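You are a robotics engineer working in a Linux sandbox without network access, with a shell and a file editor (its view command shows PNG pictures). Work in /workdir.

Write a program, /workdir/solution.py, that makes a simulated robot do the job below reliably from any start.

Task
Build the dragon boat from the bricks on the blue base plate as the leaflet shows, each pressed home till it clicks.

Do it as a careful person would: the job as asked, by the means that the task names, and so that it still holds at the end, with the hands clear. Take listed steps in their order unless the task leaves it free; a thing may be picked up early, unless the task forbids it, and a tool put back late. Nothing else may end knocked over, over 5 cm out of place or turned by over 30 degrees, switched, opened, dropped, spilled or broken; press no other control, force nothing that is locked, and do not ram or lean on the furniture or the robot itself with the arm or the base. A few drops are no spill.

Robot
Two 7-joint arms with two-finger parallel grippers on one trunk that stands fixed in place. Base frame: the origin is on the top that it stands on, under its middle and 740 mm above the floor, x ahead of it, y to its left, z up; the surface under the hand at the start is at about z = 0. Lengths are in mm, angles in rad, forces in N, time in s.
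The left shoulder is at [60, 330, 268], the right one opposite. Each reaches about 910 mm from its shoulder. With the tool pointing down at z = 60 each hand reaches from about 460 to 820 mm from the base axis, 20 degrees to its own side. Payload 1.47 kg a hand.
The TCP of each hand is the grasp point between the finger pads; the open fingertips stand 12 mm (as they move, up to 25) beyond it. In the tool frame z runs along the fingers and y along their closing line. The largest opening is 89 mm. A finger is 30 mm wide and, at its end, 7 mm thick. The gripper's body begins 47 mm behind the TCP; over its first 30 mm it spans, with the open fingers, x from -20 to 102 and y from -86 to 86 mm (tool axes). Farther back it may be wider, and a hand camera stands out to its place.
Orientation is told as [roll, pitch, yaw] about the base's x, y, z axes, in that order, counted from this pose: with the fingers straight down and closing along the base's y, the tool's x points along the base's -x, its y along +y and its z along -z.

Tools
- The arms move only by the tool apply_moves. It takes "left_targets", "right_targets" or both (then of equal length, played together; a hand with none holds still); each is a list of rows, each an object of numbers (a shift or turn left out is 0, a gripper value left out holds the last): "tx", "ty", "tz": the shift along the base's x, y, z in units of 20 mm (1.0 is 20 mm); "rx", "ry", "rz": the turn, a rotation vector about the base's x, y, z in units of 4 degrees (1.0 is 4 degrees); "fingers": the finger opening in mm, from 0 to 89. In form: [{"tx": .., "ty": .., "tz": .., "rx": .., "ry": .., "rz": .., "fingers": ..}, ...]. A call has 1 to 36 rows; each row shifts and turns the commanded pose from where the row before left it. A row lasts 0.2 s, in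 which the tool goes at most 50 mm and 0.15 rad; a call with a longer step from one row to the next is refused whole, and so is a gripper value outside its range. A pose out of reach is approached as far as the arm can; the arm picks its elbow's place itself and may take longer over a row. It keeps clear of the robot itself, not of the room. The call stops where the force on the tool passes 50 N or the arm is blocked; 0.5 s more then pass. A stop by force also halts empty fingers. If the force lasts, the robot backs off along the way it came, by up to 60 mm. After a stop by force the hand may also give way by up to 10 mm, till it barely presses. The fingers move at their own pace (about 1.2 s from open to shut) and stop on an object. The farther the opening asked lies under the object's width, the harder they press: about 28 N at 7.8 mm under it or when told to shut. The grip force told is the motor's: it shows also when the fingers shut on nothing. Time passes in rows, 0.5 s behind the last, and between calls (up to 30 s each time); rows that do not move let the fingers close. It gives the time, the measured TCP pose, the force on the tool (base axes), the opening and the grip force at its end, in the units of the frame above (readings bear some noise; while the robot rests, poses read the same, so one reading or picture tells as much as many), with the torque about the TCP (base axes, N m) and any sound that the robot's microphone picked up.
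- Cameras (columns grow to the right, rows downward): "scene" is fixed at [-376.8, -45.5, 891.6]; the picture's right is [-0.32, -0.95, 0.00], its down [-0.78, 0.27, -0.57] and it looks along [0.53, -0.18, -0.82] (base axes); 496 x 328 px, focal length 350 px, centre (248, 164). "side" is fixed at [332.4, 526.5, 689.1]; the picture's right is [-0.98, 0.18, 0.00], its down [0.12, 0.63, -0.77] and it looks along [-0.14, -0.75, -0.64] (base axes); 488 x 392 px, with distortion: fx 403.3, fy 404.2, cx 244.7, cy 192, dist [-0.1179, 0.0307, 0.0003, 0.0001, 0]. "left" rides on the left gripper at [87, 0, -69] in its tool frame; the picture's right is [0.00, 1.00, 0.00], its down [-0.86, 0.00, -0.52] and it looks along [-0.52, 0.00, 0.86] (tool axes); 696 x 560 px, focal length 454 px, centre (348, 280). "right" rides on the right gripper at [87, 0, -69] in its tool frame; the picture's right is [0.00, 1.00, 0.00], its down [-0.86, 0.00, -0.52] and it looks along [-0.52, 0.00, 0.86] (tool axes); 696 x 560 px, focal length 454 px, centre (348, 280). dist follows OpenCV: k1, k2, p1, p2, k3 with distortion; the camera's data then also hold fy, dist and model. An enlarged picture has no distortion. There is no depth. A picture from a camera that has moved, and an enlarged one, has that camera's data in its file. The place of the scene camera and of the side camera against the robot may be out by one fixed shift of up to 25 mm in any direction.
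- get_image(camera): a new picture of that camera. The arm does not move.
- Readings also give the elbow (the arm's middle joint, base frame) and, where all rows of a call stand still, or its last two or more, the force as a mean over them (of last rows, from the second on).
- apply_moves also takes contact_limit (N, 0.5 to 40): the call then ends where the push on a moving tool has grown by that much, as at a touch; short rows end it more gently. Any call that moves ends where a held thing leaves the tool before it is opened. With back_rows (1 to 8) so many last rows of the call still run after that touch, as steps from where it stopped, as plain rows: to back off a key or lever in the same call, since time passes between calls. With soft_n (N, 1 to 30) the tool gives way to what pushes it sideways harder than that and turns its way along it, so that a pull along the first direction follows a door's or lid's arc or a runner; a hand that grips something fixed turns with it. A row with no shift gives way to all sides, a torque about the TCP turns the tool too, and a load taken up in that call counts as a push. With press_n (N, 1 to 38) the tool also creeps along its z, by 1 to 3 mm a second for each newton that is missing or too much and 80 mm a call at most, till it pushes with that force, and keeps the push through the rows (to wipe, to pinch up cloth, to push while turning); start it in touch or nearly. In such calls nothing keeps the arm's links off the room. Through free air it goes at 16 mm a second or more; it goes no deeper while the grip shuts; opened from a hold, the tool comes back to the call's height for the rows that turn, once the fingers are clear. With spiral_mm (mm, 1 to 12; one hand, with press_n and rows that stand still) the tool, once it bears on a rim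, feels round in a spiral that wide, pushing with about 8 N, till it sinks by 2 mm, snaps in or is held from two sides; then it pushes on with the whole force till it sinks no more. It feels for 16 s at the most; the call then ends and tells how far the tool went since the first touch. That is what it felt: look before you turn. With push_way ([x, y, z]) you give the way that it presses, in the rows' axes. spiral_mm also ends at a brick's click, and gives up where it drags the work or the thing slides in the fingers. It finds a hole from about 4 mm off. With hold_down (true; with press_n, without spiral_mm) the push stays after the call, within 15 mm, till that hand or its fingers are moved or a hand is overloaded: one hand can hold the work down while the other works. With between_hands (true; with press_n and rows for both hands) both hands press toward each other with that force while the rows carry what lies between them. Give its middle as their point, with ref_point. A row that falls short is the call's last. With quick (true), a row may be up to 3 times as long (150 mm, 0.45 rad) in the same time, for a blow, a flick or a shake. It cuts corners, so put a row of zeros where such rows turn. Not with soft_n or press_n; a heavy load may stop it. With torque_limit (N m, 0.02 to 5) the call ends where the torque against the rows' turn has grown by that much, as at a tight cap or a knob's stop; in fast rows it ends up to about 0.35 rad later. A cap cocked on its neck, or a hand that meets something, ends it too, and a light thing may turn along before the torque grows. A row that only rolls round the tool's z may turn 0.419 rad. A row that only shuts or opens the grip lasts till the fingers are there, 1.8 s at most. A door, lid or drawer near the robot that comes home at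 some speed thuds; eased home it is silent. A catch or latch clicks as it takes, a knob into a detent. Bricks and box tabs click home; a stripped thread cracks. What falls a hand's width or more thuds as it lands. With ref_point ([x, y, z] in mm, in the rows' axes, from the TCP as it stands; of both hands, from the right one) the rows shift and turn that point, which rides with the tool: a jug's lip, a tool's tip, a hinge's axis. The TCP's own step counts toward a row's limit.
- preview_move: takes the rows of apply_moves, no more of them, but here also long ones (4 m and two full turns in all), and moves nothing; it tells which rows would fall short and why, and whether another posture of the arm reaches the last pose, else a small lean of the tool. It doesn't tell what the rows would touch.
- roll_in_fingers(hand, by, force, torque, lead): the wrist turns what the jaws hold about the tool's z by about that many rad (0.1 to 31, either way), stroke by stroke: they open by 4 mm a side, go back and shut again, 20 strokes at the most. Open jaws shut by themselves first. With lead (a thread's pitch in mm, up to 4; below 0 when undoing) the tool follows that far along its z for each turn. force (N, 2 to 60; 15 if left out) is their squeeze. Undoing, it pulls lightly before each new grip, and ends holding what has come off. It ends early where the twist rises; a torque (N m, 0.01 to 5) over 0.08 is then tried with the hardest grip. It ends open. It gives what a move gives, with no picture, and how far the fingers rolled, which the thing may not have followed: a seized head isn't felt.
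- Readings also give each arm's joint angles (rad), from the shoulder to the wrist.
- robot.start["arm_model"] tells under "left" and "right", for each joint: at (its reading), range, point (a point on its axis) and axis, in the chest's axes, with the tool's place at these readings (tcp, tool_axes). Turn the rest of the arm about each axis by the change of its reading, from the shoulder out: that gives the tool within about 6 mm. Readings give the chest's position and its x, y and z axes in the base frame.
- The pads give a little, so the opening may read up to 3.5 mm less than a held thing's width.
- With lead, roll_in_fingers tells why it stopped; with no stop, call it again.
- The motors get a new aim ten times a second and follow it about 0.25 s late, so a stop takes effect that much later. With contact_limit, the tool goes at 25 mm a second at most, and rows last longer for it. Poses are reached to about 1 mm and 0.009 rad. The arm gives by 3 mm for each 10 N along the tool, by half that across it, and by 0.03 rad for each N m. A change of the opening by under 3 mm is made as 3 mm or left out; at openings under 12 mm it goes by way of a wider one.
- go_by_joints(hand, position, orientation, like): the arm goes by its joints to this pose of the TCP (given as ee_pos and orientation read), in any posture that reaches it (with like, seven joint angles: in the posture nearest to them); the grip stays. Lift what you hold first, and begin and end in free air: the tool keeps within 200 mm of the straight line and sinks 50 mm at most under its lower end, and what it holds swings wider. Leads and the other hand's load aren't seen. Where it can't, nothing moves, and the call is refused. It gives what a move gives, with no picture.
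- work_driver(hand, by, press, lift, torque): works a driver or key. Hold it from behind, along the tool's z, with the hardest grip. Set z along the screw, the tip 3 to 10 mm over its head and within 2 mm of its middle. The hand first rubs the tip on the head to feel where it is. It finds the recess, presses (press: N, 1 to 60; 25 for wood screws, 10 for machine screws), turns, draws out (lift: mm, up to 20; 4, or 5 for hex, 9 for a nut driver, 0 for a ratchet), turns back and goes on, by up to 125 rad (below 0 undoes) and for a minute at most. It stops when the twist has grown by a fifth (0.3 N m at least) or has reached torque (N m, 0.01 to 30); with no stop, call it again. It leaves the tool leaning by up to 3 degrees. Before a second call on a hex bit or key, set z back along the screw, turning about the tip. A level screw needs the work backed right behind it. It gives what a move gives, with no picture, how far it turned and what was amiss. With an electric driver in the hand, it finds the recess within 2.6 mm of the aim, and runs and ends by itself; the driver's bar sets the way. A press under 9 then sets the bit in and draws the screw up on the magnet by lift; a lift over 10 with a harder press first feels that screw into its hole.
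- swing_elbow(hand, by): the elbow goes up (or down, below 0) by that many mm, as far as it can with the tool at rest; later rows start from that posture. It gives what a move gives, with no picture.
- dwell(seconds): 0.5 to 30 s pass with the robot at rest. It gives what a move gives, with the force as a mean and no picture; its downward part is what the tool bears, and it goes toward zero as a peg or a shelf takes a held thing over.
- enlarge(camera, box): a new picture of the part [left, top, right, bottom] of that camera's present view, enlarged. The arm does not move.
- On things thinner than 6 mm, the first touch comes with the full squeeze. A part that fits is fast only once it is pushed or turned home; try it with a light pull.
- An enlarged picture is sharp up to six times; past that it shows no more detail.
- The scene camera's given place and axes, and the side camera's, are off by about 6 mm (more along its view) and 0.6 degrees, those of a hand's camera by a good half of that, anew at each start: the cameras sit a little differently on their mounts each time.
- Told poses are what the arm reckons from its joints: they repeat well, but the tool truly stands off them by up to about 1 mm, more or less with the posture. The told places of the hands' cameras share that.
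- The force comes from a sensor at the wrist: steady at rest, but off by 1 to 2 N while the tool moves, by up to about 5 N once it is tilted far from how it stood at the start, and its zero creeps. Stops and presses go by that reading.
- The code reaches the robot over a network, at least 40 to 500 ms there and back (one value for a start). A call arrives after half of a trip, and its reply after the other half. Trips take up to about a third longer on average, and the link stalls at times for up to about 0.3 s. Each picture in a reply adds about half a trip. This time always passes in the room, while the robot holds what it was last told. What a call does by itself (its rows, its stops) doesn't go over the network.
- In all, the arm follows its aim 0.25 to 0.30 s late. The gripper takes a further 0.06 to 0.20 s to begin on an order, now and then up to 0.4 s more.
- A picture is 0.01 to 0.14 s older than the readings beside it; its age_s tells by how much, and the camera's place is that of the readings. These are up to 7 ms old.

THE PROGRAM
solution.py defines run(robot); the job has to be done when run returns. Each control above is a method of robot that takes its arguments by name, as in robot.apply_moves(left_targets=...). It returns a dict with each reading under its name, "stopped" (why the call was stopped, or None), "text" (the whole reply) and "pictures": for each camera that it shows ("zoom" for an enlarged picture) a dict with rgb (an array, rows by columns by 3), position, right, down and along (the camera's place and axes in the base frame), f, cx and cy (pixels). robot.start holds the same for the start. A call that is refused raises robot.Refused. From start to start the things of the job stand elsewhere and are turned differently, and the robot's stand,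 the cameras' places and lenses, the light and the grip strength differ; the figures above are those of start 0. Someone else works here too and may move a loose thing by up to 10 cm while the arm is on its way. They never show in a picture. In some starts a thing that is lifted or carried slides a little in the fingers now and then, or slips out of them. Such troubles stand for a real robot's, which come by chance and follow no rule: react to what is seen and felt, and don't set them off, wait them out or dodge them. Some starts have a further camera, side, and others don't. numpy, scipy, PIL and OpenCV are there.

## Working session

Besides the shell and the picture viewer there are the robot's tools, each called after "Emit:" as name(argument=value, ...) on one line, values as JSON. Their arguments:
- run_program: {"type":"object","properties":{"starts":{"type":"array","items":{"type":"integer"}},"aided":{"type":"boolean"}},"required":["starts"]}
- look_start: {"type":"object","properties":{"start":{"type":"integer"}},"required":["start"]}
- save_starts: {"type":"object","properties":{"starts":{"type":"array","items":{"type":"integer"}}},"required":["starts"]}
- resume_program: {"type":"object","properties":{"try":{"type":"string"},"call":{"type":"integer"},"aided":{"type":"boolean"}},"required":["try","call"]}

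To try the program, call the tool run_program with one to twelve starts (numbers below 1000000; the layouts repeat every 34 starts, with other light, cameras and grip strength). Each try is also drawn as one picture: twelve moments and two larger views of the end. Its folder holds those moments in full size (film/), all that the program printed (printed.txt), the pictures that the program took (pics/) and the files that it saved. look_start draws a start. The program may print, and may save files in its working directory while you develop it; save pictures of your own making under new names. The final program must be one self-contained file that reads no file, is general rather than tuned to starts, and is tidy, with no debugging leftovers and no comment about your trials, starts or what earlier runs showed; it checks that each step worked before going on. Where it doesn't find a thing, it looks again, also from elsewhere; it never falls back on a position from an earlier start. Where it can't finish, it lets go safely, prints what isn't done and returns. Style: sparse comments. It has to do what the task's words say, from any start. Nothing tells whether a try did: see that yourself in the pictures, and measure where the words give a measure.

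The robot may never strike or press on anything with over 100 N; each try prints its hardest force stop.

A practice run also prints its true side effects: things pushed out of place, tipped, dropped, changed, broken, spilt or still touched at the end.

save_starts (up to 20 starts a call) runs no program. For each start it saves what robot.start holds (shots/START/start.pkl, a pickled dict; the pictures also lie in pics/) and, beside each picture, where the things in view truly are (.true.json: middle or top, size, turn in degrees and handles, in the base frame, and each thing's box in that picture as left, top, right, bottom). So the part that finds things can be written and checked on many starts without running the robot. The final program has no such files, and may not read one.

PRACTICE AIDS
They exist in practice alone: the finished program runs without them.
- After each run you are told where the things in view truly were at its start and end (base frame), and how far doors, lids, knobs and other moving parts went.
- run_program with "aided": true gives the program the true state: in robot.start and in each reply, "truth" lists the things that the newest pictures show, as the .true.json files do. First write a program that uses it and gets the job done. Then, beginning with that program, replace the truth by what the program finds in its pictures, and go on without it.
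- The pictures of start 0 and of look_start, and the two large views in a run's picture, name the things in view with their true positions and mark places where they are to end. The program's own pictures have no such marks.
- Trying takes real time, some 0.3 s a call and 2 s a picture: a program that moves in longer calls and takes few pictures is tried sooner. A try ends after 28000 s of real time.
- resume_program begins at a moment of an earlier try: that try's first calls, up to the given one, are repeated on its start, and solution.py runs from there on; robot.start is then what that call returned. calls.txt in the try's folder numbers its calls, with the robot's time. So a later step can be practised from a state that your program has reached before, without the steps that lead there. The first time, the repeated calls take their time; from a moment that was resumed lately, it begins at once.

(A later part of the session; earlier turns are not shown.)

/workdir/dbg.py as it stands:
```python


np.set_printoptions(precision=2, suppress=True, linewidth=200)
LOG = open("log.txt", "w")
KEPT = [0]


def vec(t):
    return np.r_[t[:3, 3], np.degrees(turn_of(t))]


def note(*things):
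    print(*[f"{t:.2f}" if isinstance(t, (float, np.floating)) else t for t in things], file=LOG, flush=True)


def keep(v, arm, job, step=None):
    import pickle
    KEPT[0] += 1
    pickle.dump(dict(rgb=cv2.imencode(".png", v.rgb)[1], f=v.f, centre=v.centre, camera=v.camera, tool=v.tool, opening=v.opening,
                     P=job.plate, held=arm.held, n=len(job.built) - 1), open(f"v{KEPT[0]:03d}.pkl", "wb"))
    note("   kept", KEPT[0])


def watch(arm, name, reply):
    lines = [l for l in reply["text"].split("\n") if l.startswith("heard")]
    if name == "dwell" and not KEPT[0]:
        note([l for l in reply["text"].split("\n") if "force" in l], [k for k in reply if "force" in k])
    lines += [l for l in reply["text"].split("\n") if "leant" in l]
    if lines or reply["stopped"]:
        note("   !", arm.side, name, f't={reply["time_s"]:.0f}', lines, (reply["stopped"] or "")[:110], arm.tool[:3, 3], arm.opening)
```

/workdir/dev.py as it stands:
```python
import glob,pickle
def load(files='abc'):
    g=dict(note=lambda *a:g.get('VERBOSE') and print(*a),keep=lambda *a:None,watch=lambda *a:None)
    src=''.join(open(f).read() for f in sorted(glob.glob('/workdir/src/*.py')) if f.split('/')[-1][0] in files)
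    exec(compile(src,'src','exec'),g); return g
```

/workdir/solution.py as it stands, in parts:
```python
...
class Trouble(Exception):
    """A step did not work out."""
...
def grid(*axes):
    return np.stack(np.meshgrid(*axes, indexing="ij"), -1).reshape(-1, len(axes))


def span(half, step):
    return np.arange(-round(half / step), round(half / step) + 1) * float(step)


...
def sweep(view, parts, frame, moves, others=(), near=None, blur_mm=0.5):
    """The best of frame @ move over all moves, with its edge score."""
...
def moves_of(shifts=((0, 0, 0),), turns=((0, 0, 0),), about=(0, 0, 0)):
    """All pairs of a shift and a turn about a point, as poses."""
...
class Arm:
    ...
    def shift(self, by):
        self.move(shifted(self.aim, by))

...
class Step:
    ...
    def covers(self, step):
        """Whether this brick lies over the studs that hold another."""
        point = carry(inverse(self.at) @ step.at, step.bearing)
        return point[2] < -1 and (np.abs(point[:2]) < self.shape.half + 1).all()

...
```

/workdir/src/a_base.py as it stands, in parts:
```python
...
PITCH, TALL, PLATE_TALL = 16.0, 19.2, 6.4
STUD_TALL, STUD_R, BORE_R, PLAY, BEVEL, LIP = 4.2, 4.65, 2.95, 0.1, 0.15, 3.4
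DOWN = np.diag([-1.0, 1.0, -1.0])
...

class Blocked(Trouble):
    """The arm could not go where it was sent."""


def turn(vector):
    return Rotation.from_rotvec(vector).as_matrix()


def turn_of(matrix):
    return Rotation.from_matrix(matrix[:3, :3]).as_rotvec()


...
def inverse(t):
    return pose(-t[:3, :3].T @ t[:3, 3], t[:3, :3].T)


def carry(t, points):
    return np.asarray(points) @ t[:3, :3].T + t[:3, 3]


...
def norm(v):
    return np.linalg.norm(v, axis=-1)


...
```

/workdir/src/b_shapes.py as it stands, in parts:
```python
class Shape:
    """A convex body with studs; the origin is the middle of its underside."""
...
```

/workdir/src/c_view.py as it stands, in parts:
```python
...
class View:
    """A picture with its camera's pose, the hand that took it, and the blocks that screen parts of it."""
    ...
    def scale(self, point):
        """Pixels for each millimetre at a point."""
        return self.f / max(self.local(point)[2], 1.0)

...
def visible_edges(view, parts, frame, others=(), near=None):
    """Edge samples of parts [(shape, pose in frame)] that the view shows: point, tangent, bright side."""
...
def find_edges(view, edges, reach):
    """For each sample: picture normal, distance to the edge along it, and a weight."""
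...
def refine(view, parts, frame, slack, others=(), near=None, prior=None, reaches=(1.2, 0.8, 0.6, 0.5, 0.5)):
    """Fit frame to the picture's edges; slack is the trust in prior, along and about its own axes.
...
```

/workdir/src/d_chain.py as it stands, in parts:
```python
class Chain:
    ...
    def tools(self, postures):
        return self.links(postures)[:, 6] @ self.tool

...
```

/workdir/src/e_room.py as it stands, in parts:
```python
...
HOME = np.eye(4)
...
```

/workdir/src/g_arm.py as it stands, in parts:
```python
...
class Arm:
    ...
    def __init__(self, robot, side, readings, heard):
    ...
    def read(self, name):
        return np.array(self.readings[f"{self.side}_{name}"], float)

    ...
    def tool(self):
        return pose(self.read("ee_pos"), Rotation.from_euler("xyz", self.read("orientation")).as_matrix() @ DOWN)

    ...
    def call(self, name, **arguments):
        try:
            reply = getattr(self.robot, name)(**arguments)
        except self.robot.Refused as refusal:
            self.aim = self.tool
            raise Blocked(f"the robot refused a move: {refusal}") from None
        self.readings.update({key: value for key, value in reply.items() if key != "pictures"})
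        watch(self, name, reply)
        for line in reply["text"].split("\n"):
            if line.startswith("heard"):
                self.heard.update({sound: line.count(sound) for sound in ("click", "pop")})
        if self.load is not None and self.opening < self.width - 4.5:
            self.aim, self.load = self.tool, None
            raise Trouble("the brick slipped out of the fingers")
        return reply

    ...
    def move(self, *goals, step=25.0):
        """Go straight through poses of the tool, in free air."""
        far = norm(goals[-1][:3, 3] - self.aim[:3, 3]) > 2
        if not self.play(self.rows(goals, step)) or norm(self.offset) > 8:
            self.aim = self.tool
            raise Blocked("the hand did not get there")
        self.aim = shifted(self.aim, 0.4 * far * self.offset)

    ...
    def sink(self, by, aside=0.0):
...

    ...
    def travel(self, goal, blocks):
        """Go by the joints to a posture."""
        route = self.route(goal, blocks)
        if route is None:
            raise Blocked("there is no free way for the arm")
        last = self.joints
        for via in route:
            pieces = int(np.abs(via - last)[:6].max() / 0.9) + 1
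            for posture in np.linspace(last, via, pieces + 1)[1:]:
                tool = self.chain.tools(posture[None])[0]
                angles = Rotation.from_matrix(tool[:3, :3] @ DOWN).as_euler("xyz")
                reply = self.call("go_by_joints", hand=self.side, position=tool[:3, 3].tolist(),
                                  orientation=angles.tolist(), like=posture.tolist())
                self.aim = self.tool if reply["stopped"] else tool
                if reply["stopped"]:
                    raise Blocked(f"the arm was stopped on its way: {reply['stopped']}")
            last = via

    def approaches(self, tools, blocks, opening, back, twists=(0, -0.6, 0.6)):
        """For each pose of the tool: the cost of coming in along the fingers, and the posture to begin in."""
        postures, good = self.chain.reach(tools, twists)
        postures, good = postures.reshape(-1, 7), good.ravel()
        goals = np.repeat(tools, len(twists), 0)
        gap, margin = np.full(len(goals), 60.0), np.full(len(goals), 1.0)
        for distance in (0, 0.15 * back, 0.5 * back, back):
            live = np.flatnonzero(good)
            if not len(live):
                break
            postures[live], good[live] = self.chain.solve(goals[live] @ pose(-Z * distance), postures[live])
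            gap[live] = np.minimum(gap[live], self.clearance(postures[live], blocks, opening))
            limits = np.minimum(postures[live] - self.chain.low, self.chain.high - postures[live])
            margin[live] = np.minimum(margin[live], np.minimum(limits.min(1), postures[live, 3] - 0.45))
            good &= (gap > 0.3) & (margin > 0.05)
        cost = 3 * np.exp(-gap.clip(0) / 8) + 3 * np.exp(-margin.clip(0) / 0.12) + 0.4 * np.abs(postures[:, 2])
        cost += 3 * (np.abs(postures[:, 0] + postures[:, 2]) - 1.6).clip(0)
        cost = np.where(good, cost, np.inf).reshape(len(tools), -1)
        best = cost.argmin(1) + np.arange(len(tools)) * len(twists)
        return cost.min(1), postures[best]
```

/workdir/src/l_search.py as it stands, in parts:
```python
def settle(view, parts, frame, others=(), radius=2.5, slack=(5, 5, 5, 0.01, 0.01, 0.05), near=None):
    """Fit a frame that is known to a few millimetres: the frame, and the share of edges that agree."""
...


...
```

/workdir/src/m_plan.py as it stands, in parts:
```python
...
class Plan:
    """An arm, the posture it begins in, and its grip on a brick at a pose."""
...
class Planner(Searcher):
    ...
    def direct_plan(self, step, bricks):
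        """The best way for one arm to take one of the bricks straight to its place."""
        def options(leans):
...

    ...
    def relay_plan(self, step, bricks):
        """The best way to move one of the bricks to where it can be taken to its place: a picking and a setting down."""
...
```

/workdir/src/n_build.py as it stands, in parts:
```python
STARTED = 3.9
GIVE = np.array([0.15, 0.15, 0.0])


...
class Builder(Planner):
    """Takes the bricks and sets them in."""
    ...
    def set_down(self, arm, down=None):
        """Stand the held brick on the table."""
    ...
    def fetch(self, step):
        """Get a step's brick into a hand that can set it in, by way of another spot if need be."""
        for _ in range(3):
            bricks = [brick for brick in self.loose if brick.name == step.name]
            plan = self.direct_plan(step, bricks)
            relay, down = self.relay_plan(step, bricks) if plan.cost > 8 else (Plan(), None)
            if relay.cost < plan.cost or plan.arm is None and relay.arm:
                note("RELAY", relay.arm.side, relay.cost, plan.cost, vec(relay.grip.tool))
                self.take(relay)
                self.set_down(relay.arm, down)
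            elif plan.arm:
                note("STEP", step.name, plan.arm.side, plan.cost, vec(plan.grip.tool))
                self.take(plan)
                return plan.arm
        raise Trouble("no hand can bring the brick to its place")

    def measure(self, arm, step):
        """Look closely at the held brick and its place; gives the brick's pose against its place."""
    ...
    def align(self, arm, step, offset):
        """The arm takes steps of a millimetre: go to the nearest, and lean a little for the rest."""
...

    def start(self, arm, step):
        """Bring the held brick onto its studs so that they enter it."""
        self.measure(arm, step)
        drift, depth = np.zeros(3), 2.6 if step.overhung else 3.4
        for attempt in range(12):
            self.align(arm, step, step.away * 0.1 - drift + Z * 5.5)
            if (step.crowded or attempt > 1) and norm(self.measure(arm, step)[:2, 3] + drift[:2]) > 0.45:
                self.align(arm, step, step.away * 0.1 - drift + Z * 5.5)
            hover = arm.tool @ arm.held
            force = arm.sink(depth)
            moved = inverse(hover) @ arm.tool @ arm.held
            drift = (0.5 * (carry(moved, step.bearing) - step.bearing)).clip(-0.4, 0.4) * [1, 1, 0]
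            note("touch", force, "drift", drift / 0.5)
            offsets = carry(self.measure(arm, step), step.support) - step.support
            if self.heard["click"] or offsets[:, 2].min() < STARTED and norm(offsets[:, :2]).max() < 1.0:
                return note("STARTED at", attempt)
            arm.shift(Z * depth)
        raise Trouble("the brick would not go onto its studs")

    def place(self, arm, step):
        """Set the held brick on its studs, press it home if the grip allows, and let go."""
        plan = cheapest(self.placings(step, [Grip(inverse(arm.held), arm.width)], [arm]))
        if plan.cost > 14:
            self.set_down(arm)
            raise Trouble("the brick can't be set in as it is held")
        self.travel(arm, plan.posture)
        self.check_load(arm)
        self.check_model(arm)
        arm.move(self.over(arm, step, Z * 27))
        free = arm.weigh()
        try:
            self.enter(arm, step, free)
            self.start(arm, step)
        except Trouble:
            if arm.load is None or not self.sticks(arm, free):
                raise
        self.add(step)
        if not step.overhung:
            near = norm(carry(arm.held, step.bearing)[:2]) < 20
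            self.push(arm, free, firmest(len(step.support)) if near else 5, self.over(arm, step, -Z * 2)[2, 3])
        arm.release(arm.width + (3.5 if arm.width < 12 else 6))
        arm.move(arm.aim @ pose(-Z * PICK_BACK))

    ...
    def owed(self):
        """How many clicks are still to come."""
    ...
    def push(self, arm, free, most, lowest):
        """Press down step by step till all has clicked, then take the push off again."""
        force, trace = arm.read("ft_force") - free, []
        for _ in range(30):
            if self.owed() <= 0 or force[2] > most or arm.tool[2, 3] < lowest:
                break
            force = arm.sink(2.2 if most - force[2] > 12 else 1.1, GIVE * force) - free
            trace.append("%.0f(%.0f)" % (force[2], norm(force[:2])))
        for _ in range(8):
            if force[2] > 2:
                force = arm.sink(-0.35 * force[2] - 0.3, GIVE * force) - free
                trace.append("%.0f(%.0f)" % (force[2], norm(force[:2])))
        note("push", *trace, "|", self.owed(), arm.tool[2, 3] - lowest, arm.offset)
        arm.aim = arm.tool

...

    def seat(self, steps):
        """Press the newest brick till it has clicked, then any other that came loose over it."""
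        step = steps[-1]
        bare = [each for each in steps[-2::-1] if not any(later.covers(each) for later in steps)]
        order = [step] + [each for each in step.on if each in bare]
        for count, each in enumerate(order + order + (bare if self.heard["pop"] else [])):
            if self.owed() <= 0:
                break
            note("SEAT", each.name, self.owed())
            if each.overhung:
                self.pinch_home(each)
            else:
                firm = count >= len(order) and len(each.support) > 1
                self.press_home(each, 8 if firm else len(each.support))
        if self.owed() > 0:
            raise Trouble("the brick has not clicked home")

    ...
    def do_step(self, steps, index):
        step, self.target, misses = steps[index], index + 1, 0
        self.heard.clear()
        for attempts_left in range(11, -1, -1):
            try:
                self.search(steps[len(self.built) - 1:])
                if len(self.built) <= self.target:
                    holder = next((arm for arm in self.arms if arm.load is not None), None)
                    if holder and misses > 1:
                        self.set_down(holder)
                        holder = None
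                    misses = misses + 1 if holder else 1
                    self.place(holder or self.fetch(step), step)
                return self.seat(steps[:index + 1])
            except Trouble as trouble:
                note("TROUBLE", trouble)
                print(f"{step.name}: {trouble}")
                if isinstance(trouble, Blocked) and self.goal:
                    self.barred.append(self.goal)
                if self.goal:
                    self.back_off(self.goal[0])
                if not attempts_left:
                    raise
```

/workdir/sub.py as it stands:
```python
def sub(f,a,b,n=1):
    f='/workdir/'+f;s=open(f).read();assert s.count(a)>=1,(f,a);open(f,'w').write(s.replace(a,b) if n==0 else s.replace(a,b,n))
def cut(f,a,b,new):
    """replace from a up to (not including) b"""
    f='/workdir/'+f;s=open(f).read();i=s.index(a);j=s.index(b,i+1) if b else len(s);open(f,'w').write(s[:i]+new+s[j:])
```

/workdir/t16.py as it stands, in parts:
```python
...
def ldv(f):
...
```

View /workdir/o.png

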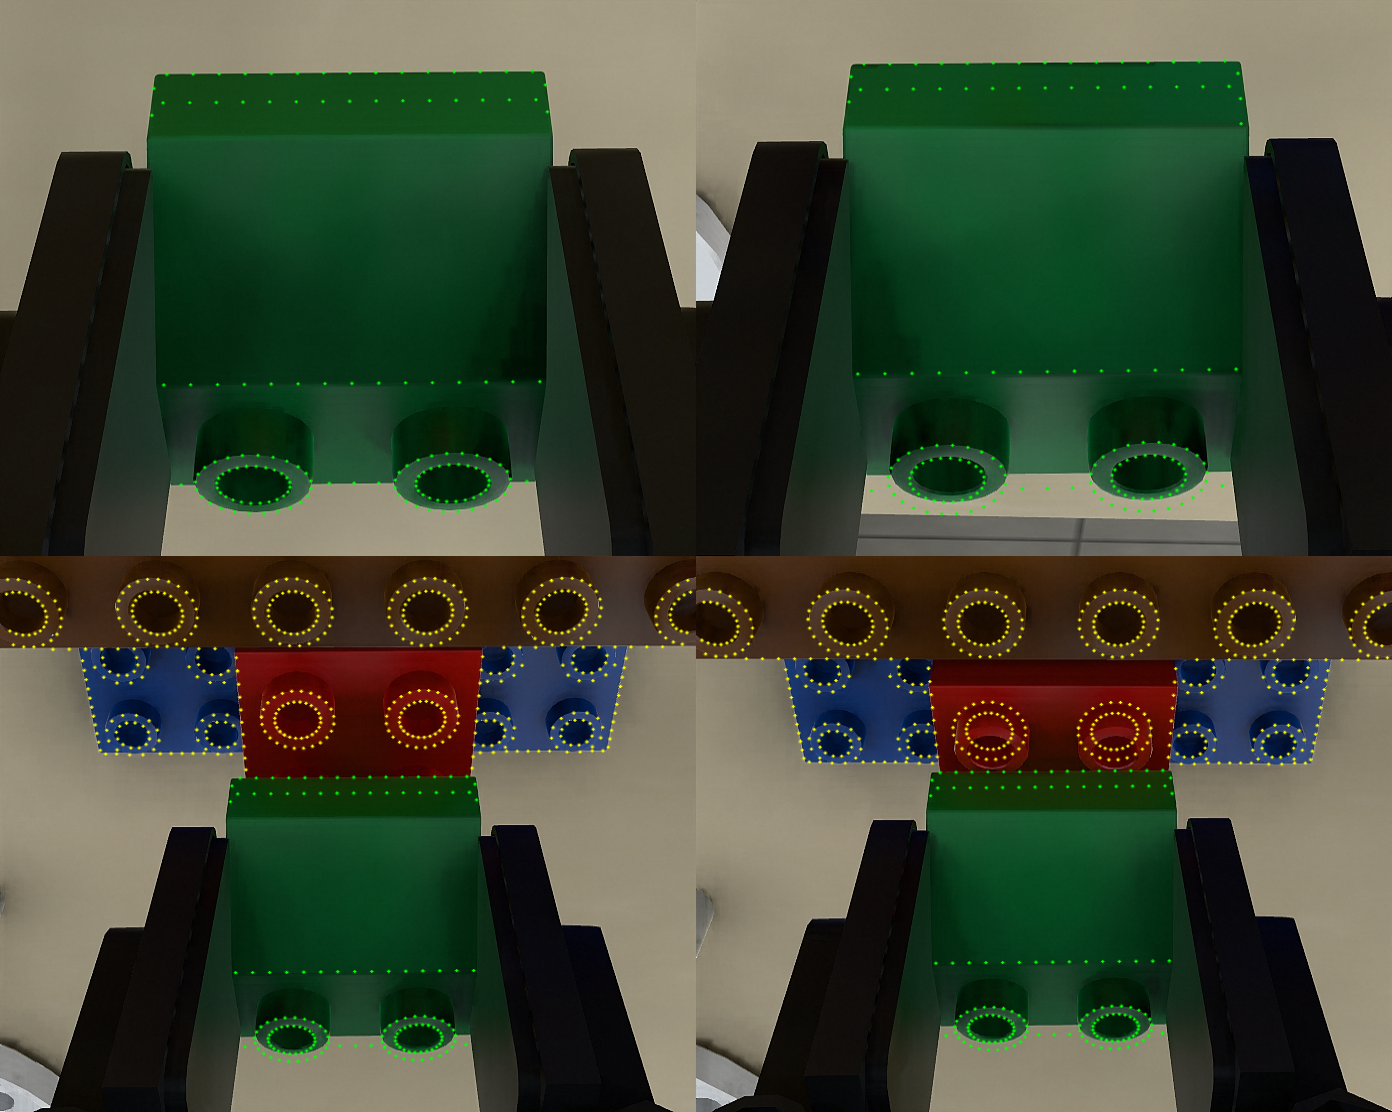

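```bash
cd /workdir && grep -n -i -B2 -A1 'refus' runs/033_start2/calls.txt | cut -c1-330 | head -20; grep -B3 -A3 'no way there' runs/033_start2/log.txt | tr -s ' '| cut -c1-120; cat > t24.py <<'E'
from t16 import *
import dev
g=Shape.__init__.__globals__
for f in sys.argv[1:]:
    v,d=ldv(f)
    for lip in (3.4,6.0,6.4,6.8,7.2,7.6):
        g['LIP']=lip;sh=Shape('green',2,2,'slope')
        at,a,n=refine(v,[(sh,HOME)],v.tool@d['held'],(5,5,5,.02,.02,.03),reaches=(1.2,1,.8,.6,.5,.4,.3,.2))
        e=visible_edges(v,[(sh,HOME)],at);loc=carry(inverse(at),e[:,0]);m=(abs(loc[:,2]-lip)<.3)&(loc[:,0]>15)&(abs(e[:,1]@at[:3,1])>.9)
        nn,miss,w=find_edges(v,e,8)
        print(lip,round(a,2),n,np.median(miss[m]*np.sign(nn[m,1])),w[m].mean(),carry(inverse(v.tool),at[:3,3]),np.degrees(turn_of(inverse(v.tool@d['held'])@at)))
E
python t24.py runs/033_start2/v029.pkl
```

```text
grip 31.60 28.2
load [-0.79 0.1 -0.7 0.14 -0.28 -0.03] 0.79 31.60
 go right [ 0.49 -0.16 -0. 2.48 -0.09 1.01 -0.32]
TROUBLE the robot refused a move: it found no way there; nothing moved
 go right [ 0.49 -0.16 -0. 2.48 -0.09 1.01 -0.32]
TROUBLE the robot refused a move: it found no way there; nothing moved
 go right [-0.91 0.26 0.01 2.07 0.03 1.01 0.13]
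load [-0.03 0.01 0.03 0.1 0.05 0.06] 0.80 31.60
 ! right apply_moves t=273 [] stopped in row 6 (right hand): the force on the tool changed by as much as was asked; the 
3.4 0.56 150 2.291131839156151 0.012577155 [ 1.59 -0.07 33.55] [ 0.09 -0.   -0.16]
6.0 0.62 151 0.5677186027169228 0.06479785 [ 1.68 -0.1  33.51] [ 0.23 -0.28 -0.36]
6.4 0.58 150 5.31306354701519 0.9194468 [ 1.61 -0.08 33.54] [ 0.1  -0.05 -0.17]
6.8 0.76 150 0.15126396715641022 0.8728054 [ 1.93 -0.1  33.43] [ 0.2  -1.05 -0.33]
7.2 0.58 150 -2.2362649142742157 0.8551186 [ 1.57 -0.05 33.54] [ 0.01  0.1  -0.03]
7.6 0.57 150 -6.191264495253563 0.823687 [ 1.57 -0.06 33.55] [ 0.04  0.07 -0.09]
```

```bash
cd /workdir && cat > t24.py <<'E'
from t16 import *
g=Shape.__init__.__globals__
def lds(f):
    d=pickle.load(open(f,'rb'));d['rgb']=cv2.imdecode(d['rgb'],1)
    v=View(dict(rgb=d['rgb'],f=d['f'],cx=d['centre'][0]+.5,cy=d['centre'][1]+.5),d['camera'],d['tool'],d['opening']);v.screens=d.get('screens',[]);return v,d
if __name__=='__main__':
  v0,d0=ldv('runs/033_start2/v029.pkl')
  for lip in (6.2,6.4,6.6,6.72,6.85,7.0,7.2):
    g['LIP']=lip;sh=Shape('green',2,2,'slope');out=[]
    for k in (29,30,31,33,35,37):
        v,d=ldv(f'runs/033_start2/v{k:03d}.pkl')
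        at,a,n=refine(v,[(sh,HOME)],v.tool@d0['held'],(5,5,5,.03,.03,.03),reaches=(1.2,1,.8,.6,.5,.5,.5,.5))
        e=visible_edges(v,[(sh,HOME)],at);nn,miss,w=find_edges(v,e,4);miss/=v.scale(at[:3,3])
        out.append((a,np.sqrt((w*np.minimum(miss,.25)**2).sum()/w.sum()),*carry(inverse(v.tool),at[:3,3]),*np.degrees(turn_of(inverse(v.tool@d0['held'])@at))))
    print(lip,np.mean(out,0),np.std(out,0)[2:], '%.3f'%np.mean(out,0)[1])
E
python t24.py; grep -n 'go_by' runs/033_start2/calls.txt | sed -n '1,3p' | cut -c1-300; awk '$0~/go_by/' runs/033_start2/calls.txt | wc -l
```

```text
6.2 [ 0.67  0.1   1.67 -0.06 33.43  0.1   0.14 -0.18] [0.06 0.03 0.05 0.1  0.17 0.16] 0.102
6.4 [ 0.66  0.11  1.67 -0.06 33.43  0.09  0.12 -0.17] [0.06 0.04 0.05 0.11 0.18 0.16] 0.107
6.6 [ 0.67  0.12  1.76 -0.06 33.42  0.08 -0.31 -0.17] [0.18 0.03 0.08 0.06 0.65 0.1 ] 0.124
6.72 [ 0.69  0.12  1.78 -0.05 33.42  0.07 -0.42 -0.14] [0.14 0.03 0.06 0.08 0.51 0.11] 0.121
6.85 [ 0.72  0.11  1.71 -0.06 33.44  0.09 -0.25 -0.17] [0.06 0.03 0.05 0.1  0.11 0.14] 0.108
7.0 [ 0.73  0.1   1.69 -0.08 33.43  0.16 -0.02 -0.31] [0.06 0.04 0.05 0.12 0.07 0.17] 0.104
7.2 [ 0.76  0.1   1.64 -0.06 33.42  0.12  0.33 -0.25] [0.09 0.06 0.05 0.17 0.38 0.26] 0.100
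5:5 11.6 s go_by_joints
6:6 15.2 s go_by_joints
17:17 24.9 s go_by_joints
93
```

```bash
cd /workdir && grep -B14 -A1 'no way there' runs/033_start2/log.txt | grep -e ' go' -e STEP | tr -s ' '| cut -c1-120; grep -n 'go_by' runs/033_start2/calls.txt | awk '$2>225 && $2<275'; grep -i -c refus runs/033_start2/calls.txt; python - <<'E'
from t16 import *
import pickle
st=pickle.load(open('shots/2/start.pkl','rb'))
class R: start=st
J=Builder(R);a=J.arms[1]
for q in ([0.49,-0.16,0,2.48,-0.09,1.01,-0.32],[-0.91,0.26,0.01,2.07,0.03,1.01,0.13]):
    print(a.chain.tools(np.array([q]))[0][:3,3])
print(a.chain.low,a.chain.high)
E
```

```text
 go left [1.21 0.7 0. 1.27 0. 1.18 0.5 ]
STEP red two-by-three right 5.78 [ -3.12 0. 33.46 -179.1 0. 17.97]
 go right [ 2.58 -0.68 -0.46 2.93 -0.32 1.06 0.21]
 go right [ 0.49 -0.16 -0. 2.48 -0.09 1.01 -0.32]
 go right [ 0.49 -0.16 -0. 2.48 -0.09 1.01 -0.32]
 go right [-0.91 0.26 0.01 2.07 0.03 1.01 0.13]
223:223 236.1 s go_by_joints
224:224 238.5 s go_by_joints
225:225 241.5 s go_by_joints
226:226 243.8 s go_by_joints
227:227 245.3 s go_by_joints
228:228 246.8 s go_by_joints
229:229 248.3 s go_by_joints
230:230 249.8 s go_by_joints
239:239 259.5 s go_by_joints
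240:240 261.7 s go_by_joints
241:241 263.2 s go_by_joints
242:242 264.7 s go_by_joints
243:243 266.4 s go_by_joints
244:244 267.9 s go_by_joints
0
[ 364.97 -184.65  132.99]
[ 345.92 -682.27  101.31]
[-3.05 -2.02 -3.05 -0.05 -3.05 -1.66 -3.05] [3.05 2.06 3.05 3.16 3.05 3.11 3.05]
```

```bash
cd /workdir && python - <<'E'
from sub import *
sub('src/a_base.py','0.1, 0.15, 3.4','0.1, 0.15, 7.05')
sub('src/a_base.py','''class Blocked(Trouble):
    """The arm could not go where it was sent."""
''','''class Blocked(Trouble):
    """The arm could not go where it was sent."""


class Refusal(Blocked):
    """The robot would not begin a move."""
''')
sub('src/g_arm.py','raise Blocked(f"the robot refused a move','raise Refusal(f"the robot refused a move')
cut('src/g_arm.py','        last = self.joints\n        for via in route:','    def approaches','''        last = self.joints
        for via in route:
            stops = np.linspace(last, via, int(np.abs(via - last)[:6].max() / 0.9) + 2)
            for first, last in zip(stops, stops[1:]):
                self.swing(first, last)

    def swing(self, first, last):
        """One piece of a route; where the robot refuses it, it is tried in halves."""
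        tool = self.chain.tools(last[None])[0]
        angles = Rotation.from_matrix(tool[:3, :3] @ DOWN).as_euler("xyz")
        try:
            reply = self.call("go_by_joints", hand=self.side, position=tool[:3, 3].tolist(),
                              orientation=angles.tolist(), like=last.tolist())
        except Refusal as refusal:
            note("REFUSED", refusal, self.joints, first, last, self.tool[:3, 3], tool[:3, 3])
            if np.abs(last - first).max() < 0.2:
                raise
            self.swing(first, (first + last) / 2)
            return self.swing((first + last) / 2, last)
        self.aim = self.tool if reply["stopped"] else tool
        if reply["stopped"]:
            raise Blocked(f"the arm was stopped on its way: {reply['stopped']}")

''')
# relay only for a real gain, and only once where a direct way exists
cut('src/n_build.py','        for _ in range(3):\n            bricks','            if relay.cost < plan.cost','''        for relays in range(3):
            bricks = [brick for brick in self.loose if brick.name == step.name]
            plan = self.direct_plan(step, bricks)
            relay, down = self.relay_plan(step, bricks) if plan.cost > 8 + 20 * relays else (Plan(), None)
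''')
sub('src/n_build.py','if relay.cost < plan.cost or plan.arm is None and relay.arm:','if relay.cost + 1.5 < plan.cost:')
# push: hold the hand's place sideways
cut('src/n_build.py','        force, trace = arm.read("ft_force") - free, []','        note("push"','''        def sink(by):
            aside = (0.8 * (place - arm.tool[:3, 3]) + 0.08 * force) * [1, 1, 0]
            result = arm.sink(by, aside) - free
            trace.append("%.0f(%.0f,%.1f)" % (result[2], norm(result[:2]), norm((place - arm.tool[:3, 3])[:2])))
            return result

        place, force, trace = arm.tool[:3, 3], arm.read("ft_force") - free, []
        for _ in range(30):
            if self.owed() <= 0 or force[2] > most or arm.tool[2, 3] < lowest:
                break
            force = sink(2.2 if most - force[2] > 12 else 1.1)
        for _ in range(8):
            if force[2] > 2:
                force = sink(-0.28 * force[2] - 0.3)
''')
sub('src/n_build.py','GIVE = np.array([0.15, 0.15, 0.0])\n','')
E
sed -n '/def check_load/,/def check_model/p' src/l_search.py; grep -h '^touch' -A2 runs/03[23]*/log.txt | grep -e touch -e error | tr -s ' ' | cut -c1-70 | paste - - | head -40
```

```text
    def check_load(self, arm, view=None):
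        view = view or arm.look(load_points(arm))
        shape, before = arm.load.shape, view.tool @ arm.held
        slack = (5, 5, 5, 0.02, 0.02, 0.03) if len(shape.cells) > 1 else (2, 2, 0.03, 0.001, 0.001, 1e-4)
        at, agreement = settle(view, [(shape, HOME)], before, radius=1.5, slack=slack)
        if agreement < 0.7 and len(shape.cells) > 1:
            shifts, turns = grid(span(9, 1), [0], span(9, 1)), span(0.3, 0.05)[:, None] * Y
            moves = inverse(arm.held) @ moves_of(shifts, turns, Z * 20) @ arm.held
            wide, _ = sweep(view, [(shape, HOME)], before, moves, blur_mm=0.8)
            at, agreement = max((at, agreement), settle(view, [(shape, HOME)], wide, radius=1, slack=slack), key=lambda fit: fit[1])
        change = vec(inverse(view.tool) @ at @ inverse(arm.held))
        arm.held = inverse(view.tool) @ at
        note("load" if agreement > 0.7 and norm(change[:3]) < 1.2 else "LOAD", change, agreement, arm.opening)
        if agreement < 0.7: keep(view, arm, self, None)

    def check_model(self, arm):
touch 3.30 drift [-0.48 -0.67 -0. ]	 error [-0.07 -0.01 3.35 -0.21 -0.26 -0.01] 0.89
touch 5.50 drift [ 0.44 -0.22 -0. ]	 error [ 0.07 -0.01 3.34 -0.31 -0.29 0. ] 0.92
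touch 5.60 drift [-0.16 -0.14 -0. ]	 error [ 0.17 0.1 3.36 -0.36 1.27 0.11] 0.67
touch 3.00 drift [ 0.3 0.05 -0. ]	 error [ 0.02 0.08 3.4 -0.75 0.5 -0.16] 0.86
touch 3.50 drift [ 0.53 0.22 -0. ]	 error [-0.46 -0. 3.04 -0.77 0.26 0.2 ] 0.90
touch 2.80 drift [-0.29 -0.54 -0. ]	 error [-0.07 -0.04 3.55 -0.1 0.16 -0.05] 0.85
touch 2.20 drift [ 0.05 -0.5 -0. ]	 error [0.06 0.14 3.6 0.5 0.8 0.12] 0.76
touch 2.20 drift [-0.35 -0.73 -0. ]	 error [-0.13 -0.02 2.76 -0.74 -0.3 -0.06] 0.89
touch 3.10 drift [ 0.1 -0.35 -0. ]	 error [ 0.97 0.41 4.57 -1.14 -0.6 -0.03] 0.81
touch 2.80 drift [ 0.39 -0.19 -0. ]	 error [ 0.64 0.8 4.53 0.39 -0.77 -0.06] 0.81
touch 1.70 drift [ 0.33 -0.19 -0. ]	 error [-0.03 -0.05 3.3 -1.62 -0.36 -0.16] 0.83
touch 3.20 drift [ 0.1 -0.19 -0. ]	 error [-0.54 -0.09 2.95 -1.42 -0.95 0.14] 0.85
touch [ 0. -1.1 3.6] drift [ 0.66 -0.28 -0. ]	 error [-0.09 0.04 3.28 1.03 0.13 -0.03] 0.89
touch [-0.2 -1.2 3.8] drift [-0.06 -0.1 -0. ]	 error [ 0.07 0.01 3.49 -1. -0.09 -0.01] 0.93
touch [-0.1 0.2 5.5] drift [ 0.12 -0.32 -0. ]	 error [ 1.04 0.69 4.68 -0.66 1.29 -0.21] 0.67
touch [ 0.1 -1.7 4.3] drift [ 0.37 -0.27 -0. ]	 error [ 0.2 -0.08 3.46 0.1 -0.11 0.08] 0.68
touch [-0.9 -1.6 5.8] drift [ 0.58 0.13 -0. ]	 error [-0. 0.19 3.18 0.04 1.24 0. ] 0.86
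touch [-0.8 -1.2 4.5] drift [ 0.66 -0.07 -0. ]	 error [-0.38 0.02 2.96 -0.25 0.09 0.01] 0.87
touch [-0.1 0.7 3. ] drift [-0.14 -0.6 -0. ]	 error [ 0.01 0.01 3.57 -0.69 0.88 0.04] 0.86
touch [0.1 0.5 3.1] drift [ 0.16 -0.18 -0. ]	 error [ 1.27 -1.03 4.4 0.87 0.29 -0. ] 0.74
touch [-0.4 0.3 0.2] drift [-0.19 0.1 -0. ]	 error [ 0.14 -0.07 3.76 0.69 0.75 -0.04] 0.73
touch [-1.2 -0.5 5.3] drift [ 0.8 -0.8 -0. ]	 error [ 1.02 0.44 3.79 0.51 -0.1 -0.08] 0.87
touch [-1.1 -0.6 3.5] drift [ 0.33 -0.43 -0. ]	 error [-0.15 -0.04 2.7 1.22 -0.06 0.11] 0.87
touch [-0.5 -0.9 2.8] drift [ 0.25 -0.09 -0. ]	 error [ 0.22 -0.04 3.19 -0.89 -0.58 0.18] 0.89
touch [-0.6 -0.9 3.3] drift [ 0.17 -0.38 -0. ]	 error [-0.53 -0.03 2.92 -0.09 -0.49 -0.06] 0.84
touch [-0.5 -0.3 -0.2] drift [-0.26 0.1 -0. ]	 error [ 0.69 0.11 3.98 -0.18 -0.81 0.09] 0.71
touch [-0.9 1. 3.3] drift [-0.8 0.36 -0. ]	 error [ 0.03 -0.35 2.86 0.71 -0.76 0.19] 0.76
touch [-0.1 -1. 2. ] drift [ 0.02 -0.6 -0. ]	touch [-0.3 -1. 2.1] drift [-0.06 0.06 -0. ]
touch [ 0.2 -0.5 1.6] drift [ 0.47 0.05 -0. ]	touch [ 0.2 -0.4 2. ] drift [ 0.62 -0.36 -0. ]
```

```bash
cd /workdir && python - <<'E'
from sub import *
cut('src/n_build.py','    def start(self, arm, step):','    def place(','''    def start(self, arm, step, free):
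        """Bring the held brick onto its studs so that they enter it."""
        self.measure(arm, step)
        drift = np.zeros(3)
        for attempt in range(12):
            offset = step.away * 0.1 - drift
            for _ in range(3):
                self.align(arm, step, offset + Z * 5.5)
                miss = carry(self.measure(arm, step), step.bearing) - step.bearing - offset
                if norm(miss[:2]) < 0.35:
                    break
            hover, sunk = arm.tool @ arm.held, 0.0
            for depth in [1.1] * 4 if step.overhung else [3.4]:
                force, sunk = arm.sink(depth) - free, sunk + depth
                moved = carry(inverse(hover) @ arm.tool @ arm.held, step.bearing) - step.bearing
                if force[2] > 0.7 or miss[2] + moved[2] < 3.5:
                    break
            drift = (0.5 * moved).clip(-0.4, 0.4) * [1, 1, 0]
            note("touch", force, "drift", drift / 0.5, sunk)
            offsets = carry(self.measure(arm, step), step.support) - step.support
            if self.owed() < 0 or offsets[:, 2].min() < STARTED and norm(offsets[:, :2]).max() < 1.0:
                return note("STARTED at", attempt)
            arm.shift(Z * sunk)
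            if self.owed() > 0:
                raise Trouble("a brick underneath came loose")
        raise Trouble("the brick would not go onto its studs")

''')
sub('src/n_build.py','self.start(arm, step)\n','self.start(arm, step, free)\n')
cut('src/n_build.py','    def seat(self, steps):','        for count, each in enumerate','''    def seat(self, steps, step):
        """Press a step's brick till it has clicked, then any other that came loose over it."""
        done = steps[:len(self.built) - 1]
        bare = [each for each in done[::-1] if not any(later.covers(each) for later in done)]
        order = [each for each in [step] + step.on if each in bare]
''')
cut('src/n_build.py','                    if holder and misses > 1:','            except Trouble as trouble:','''                    if holder and (misses > 1 or self.owed() > 0):
                        self.set_down(holder)
                        holder = None
                    self.seat(steps, step)
                    misses = misses + 1 if holder else 1
                    self.place(holder or self.fetch(step), step)
                return self.seat(steps, step)
''')
sub('src/n_build.py','for attempts_left in range(11, -1, -1)','for attempts_left in range(7, -1, -1)')
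cut('src/l_search.py','        at, agreement = settle(view, [(shape, HOME)], before, radius=1.5','        change = vec','''        fits = [settle(view, [(shape, HOME)], before, radius=radius, slack=slack) for radius in (0, 1.5)]
        if max(fit[1] for fit in fits) < 0.65 and len(shape.cells) > 1:
            shifts, turns = grid(span(9, 1), [0], span(9, 1)), span(0.3, 0.05)[:, None] * Y
            moves = inverse(arm.held) @ moves_of(shifts, turns, Z * 20) @ arm.held
            wide, _ = sweep(view, [(shape, HOME)], before, moves, blur_mm=0.8)
            fits.append(settle(view, [(shape, HOME)], wide, radius=1, slack=slack))
        at, agreement = max(fits, key=lambda fit: fit[1] + 0.03 * (fit is fits[0]))
''')
sub('src/l_search.py','if agreement > 0.7 and norm(change[:3]) < 1.2','if agreement > 0.62 and norm(change[:3]) < 2')
sub('src/l_search.py','if agreement < 0.7: keep','if agreement < 0.62: keep')
E
cat src/*.py dbg.py e10.py > solution.py; python -c "import ast;ast.parse(open('solution.py').read())"
```

```text
(no output)
```

Emit:
run_program(starts=[2,0], aided=true)

```text
start 2: the program crashed; ended at 635 s after 625 calls; force stops 0; side effects: none; picture: runs/034_start2/film.png
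truly, at the start (base frame, mm): blue base plate middle [327.0, -247.0, 5.0], turned -131.0 degrees; red two-by-four brick middle [203.0, -17.0, 12.0], turned 180.0 degrees; red two-by-four brick middle [-16.0, 176.0, 12.0], turned 127.0 degrees; red two-by-three brick middle [665.0, -440.0, 12.0], turned 38.0 degrees; red two-by-three brick middle [-44.0, -171.0, 12.0], turned -53.0 degrees; yellow round brick middle [517.0, -631.0, 12.0], turned 75.0 degrees; brown one-by-six brick middle [299.0, -59.0, 12.0], turned 136.0 degrees; brown one-by-six brick middle [246.0, -134.0, 12.0], turned 17.0 degrees; green two-by-two sloped brick middle [512.0, -492.0, 12.0], turned -24.0 degrees; green two-by-two brick middle [486.0, -202.0, 12.0], turned 131.0 degrees; green two-by-three brick middle [528.0, -338.0, 12.0], turned 115.0 degrees; orange two-by-two sloped brick middle [384.0, -340.0, 12.0], turned 63.0 degrees; white round brick middle [33.0, -102.0, 12.0], turned -141.0 degrees; white round brick middle [159.0, -286.0, 12.0], turned 83.0 degrees; leaflet middle [511.0, -8.0, 133.0], turned -50.0 degrees
truly, at the end (base frame, mm): blue base plate middle [315.0, -230.0, 5.0], turned -135.0 degrees; red two-by-four brick middle [293.0, -252.0, 18.0], turned 45.0 degrees; red two-by-four brick middle [338.0, -207.0, 18.0], turned -135.0 degrees; red two-by-three brick middle [265.0, -281.0, 38.0], turned 46.0 degrees; red two-by-three brick middle [355.0, -190.0, 37.0], turned -135.0 degrees; yellow round brick middle [315.0, -230.0, 37.0], turned 135.0 degrees; brown one-by-six brick middle [287.0, -258.0, 37.0], turned -45.0 degrees; brown one-by-six brick middle [332.0, -213.0, 37.0], turned 135.0 degrees; green two-by-two sloped brick middle [304.0, -365.0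, 6.0], turned -112.0 degrees; green two-by-two brick middle [486.0, -202.0, 12.0], turned 131.0 degrees; green two-by-three brick middle [528.0, -338.0, 12.0], turned 115.0 degrees; orange two-by-two sloped brick middle [384.0, -340.0, 12.0], turned 63.0 degrees; white round brick middle [33.0, -102.0, 12.0], turned -141.0 degrees; white round brick middle [159.0, -286.0, 12.0], turned 83.0 degrees
green slope: the plate has been moved
Traceback (most recent call last):
  File "solution.py", line 1615, in run
    for k in range(len(steps)): J.do_step(steps,k)
                                ~~~~~~~~~^^^^^^^^^
  File "solution.py", line 1507, in do_step
    self.search(steps[len(self.built) - 1:])
    ~~~~~~~~~~~^^^^^^^^^^^^^^^^^^^^^^^^^^^^^
  File "solution.py", line 1602, in search
    if t.get('tilt',0)>10 or c[2]>14: raise SystemError('tipped')
                                      ^^^^^^^^^^^^^^^^^^^^^^^^^^^
SystemError: tipped

start 0: the program crashed; ended at 1061 s after 618 calls; force stops 0; side effects: none; picture: runs/034_start0/film.png
truly, at the start (base frame, mm): blue base plate middle [191.0, -188.0, 5.0], turned -140.0 degrees; red two-by-four brick middle [182.0, 132.0, 12.0], turned -43.0 degrees; red two-by-four brick middle [-23.0, -139.0, 12.0], turned -8.0 degrees; red two-by-three brick middle [359.0, -477.0, 12.0], turned 87.0 degrees; red two-by-three brick middle [89.0, -116.0, 12.0], turned -87.0 degrees; yellow round brick middle [323.0, -36.0, 12.0], turned -100.0 degrees; brown one-by-six brick middle [445.0, -173.0, 12.0], turned 40.0 degrees; brown one-by-six brick middle [-78.0, 83.0, 12.0], turned 128.0 degrees; green two-by-two sloped brick middle [463.0, -324.0, 12.0], turned 103.0 degrees; green two-by-two brick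 middle [355.0, -208.0, 12.0], turned 53.0 degrees; green two-by-three brick middle [305.0, -339.0, 12.0], turned 27.0 degrees; orange two-by-two sloped brick middle [416.0, -388.0, 12.0], turned -55.0 degrees; white round brick middle [148.0, -43.0, 12.0], turned -70.0 degrees; white round brick middle [38.0, 74.0, 12.0], turned -65.0 degrees; leaflet middle [448.0, 83.0, 133.0], turned -47.0 degrees
truly, at the end (base frame, mm): blue base plate middle [184.0, -190.0, 5.0], turned -142.0 degrees; red two-by-four brick middle [159.0, -210.0, 18.0], turned 38.0 degrees; red two-by-four brick middle [209.0, -170.0, 18.0], turned -142.0 degrees; red two-by-three brick middle [128.0, -235.0, 38.0], turned -142.0 degrees; red two-by-three brick middle [228.0, -155.0, 37.0], turned 38.0 degrees; yellow round brick middle [184.0, -190.0, 37.0], turned 129.0 degrees; brown one-by-six brick middle [153.0, -215.0, 38.0], turned -51.0 degrees; brown one-by-six brick middle [203.0, -175.0, 37.0], turned 129.0 degrees; green two-by-two sloped brick middle [123.0, -242.0, 57.0], turned 38.0 degrees; green two-by-two brick middle [355.0, -208.0, 12.0], turned 53.0 degrees; green two-by-three brick middle [305.0, -339.0, 12.0], turned 27.0 degrees; orange two-by-two sloped brick middle [416.0, -388.0, 12.0], turned -55.0 degrees; white round brick middle [148.0, -43.0, 12.0], turned -70.0 degrees; white round brick middle [38.0, 74.0, 12.0], turned -65.0 degrees
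brown one-by-six: the robot refused a move: it found no way there; nothing moved
brown one-by-six: the brick can't be set in as it is held
green slope: no hand can reach the brick to press it home
green slope: no hand can reach the brick to press it home
green slope: no hand can reach the brick to press it home
green slope: no hand can reach the brick to press it home
green slope: no hand can reach the brick to press it home
green slope: no hand can reach the brick to press it home
green slope: no hand can reach the brick to press it home
green slope: no hand can reach the brick to press it home
Traceback (most recent call last):
  File "solution.py", line 1615, in run
    for k in range(len(steps)): J.do_step(steps,k)
                                ~~~~~~~~~^^^^^^^^^
  File "solution.py", line 1516, in do_step
    return self.seat(steps, step)
           ~~~~~~~~~^^^^^^^^^^^^^
  File "solution.py", line 1489, in seat
    self.press_home(each, 8 if firm else len(each.support))
    ~~~~~~~~~~~~~~~^^^^^^^^^^^^^^^^^^^^^^^^^^^^^^^^^^^^^^^^
  File "solution.py", line 1449, in press_home
    arm, grip, seat = self.come_over(step, plans, lambda grip: 0)
                      ~~~~~~~~~~~~~~^^^^^^^^^^^^^^^^^^^^^^^^^^^^^
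  File "solution.py", line 1441, in come_over
    raise Trouble("no hand can reach the brick to press it home")
<run_path>.Trouble: no hand can reach the brick to press it home
```

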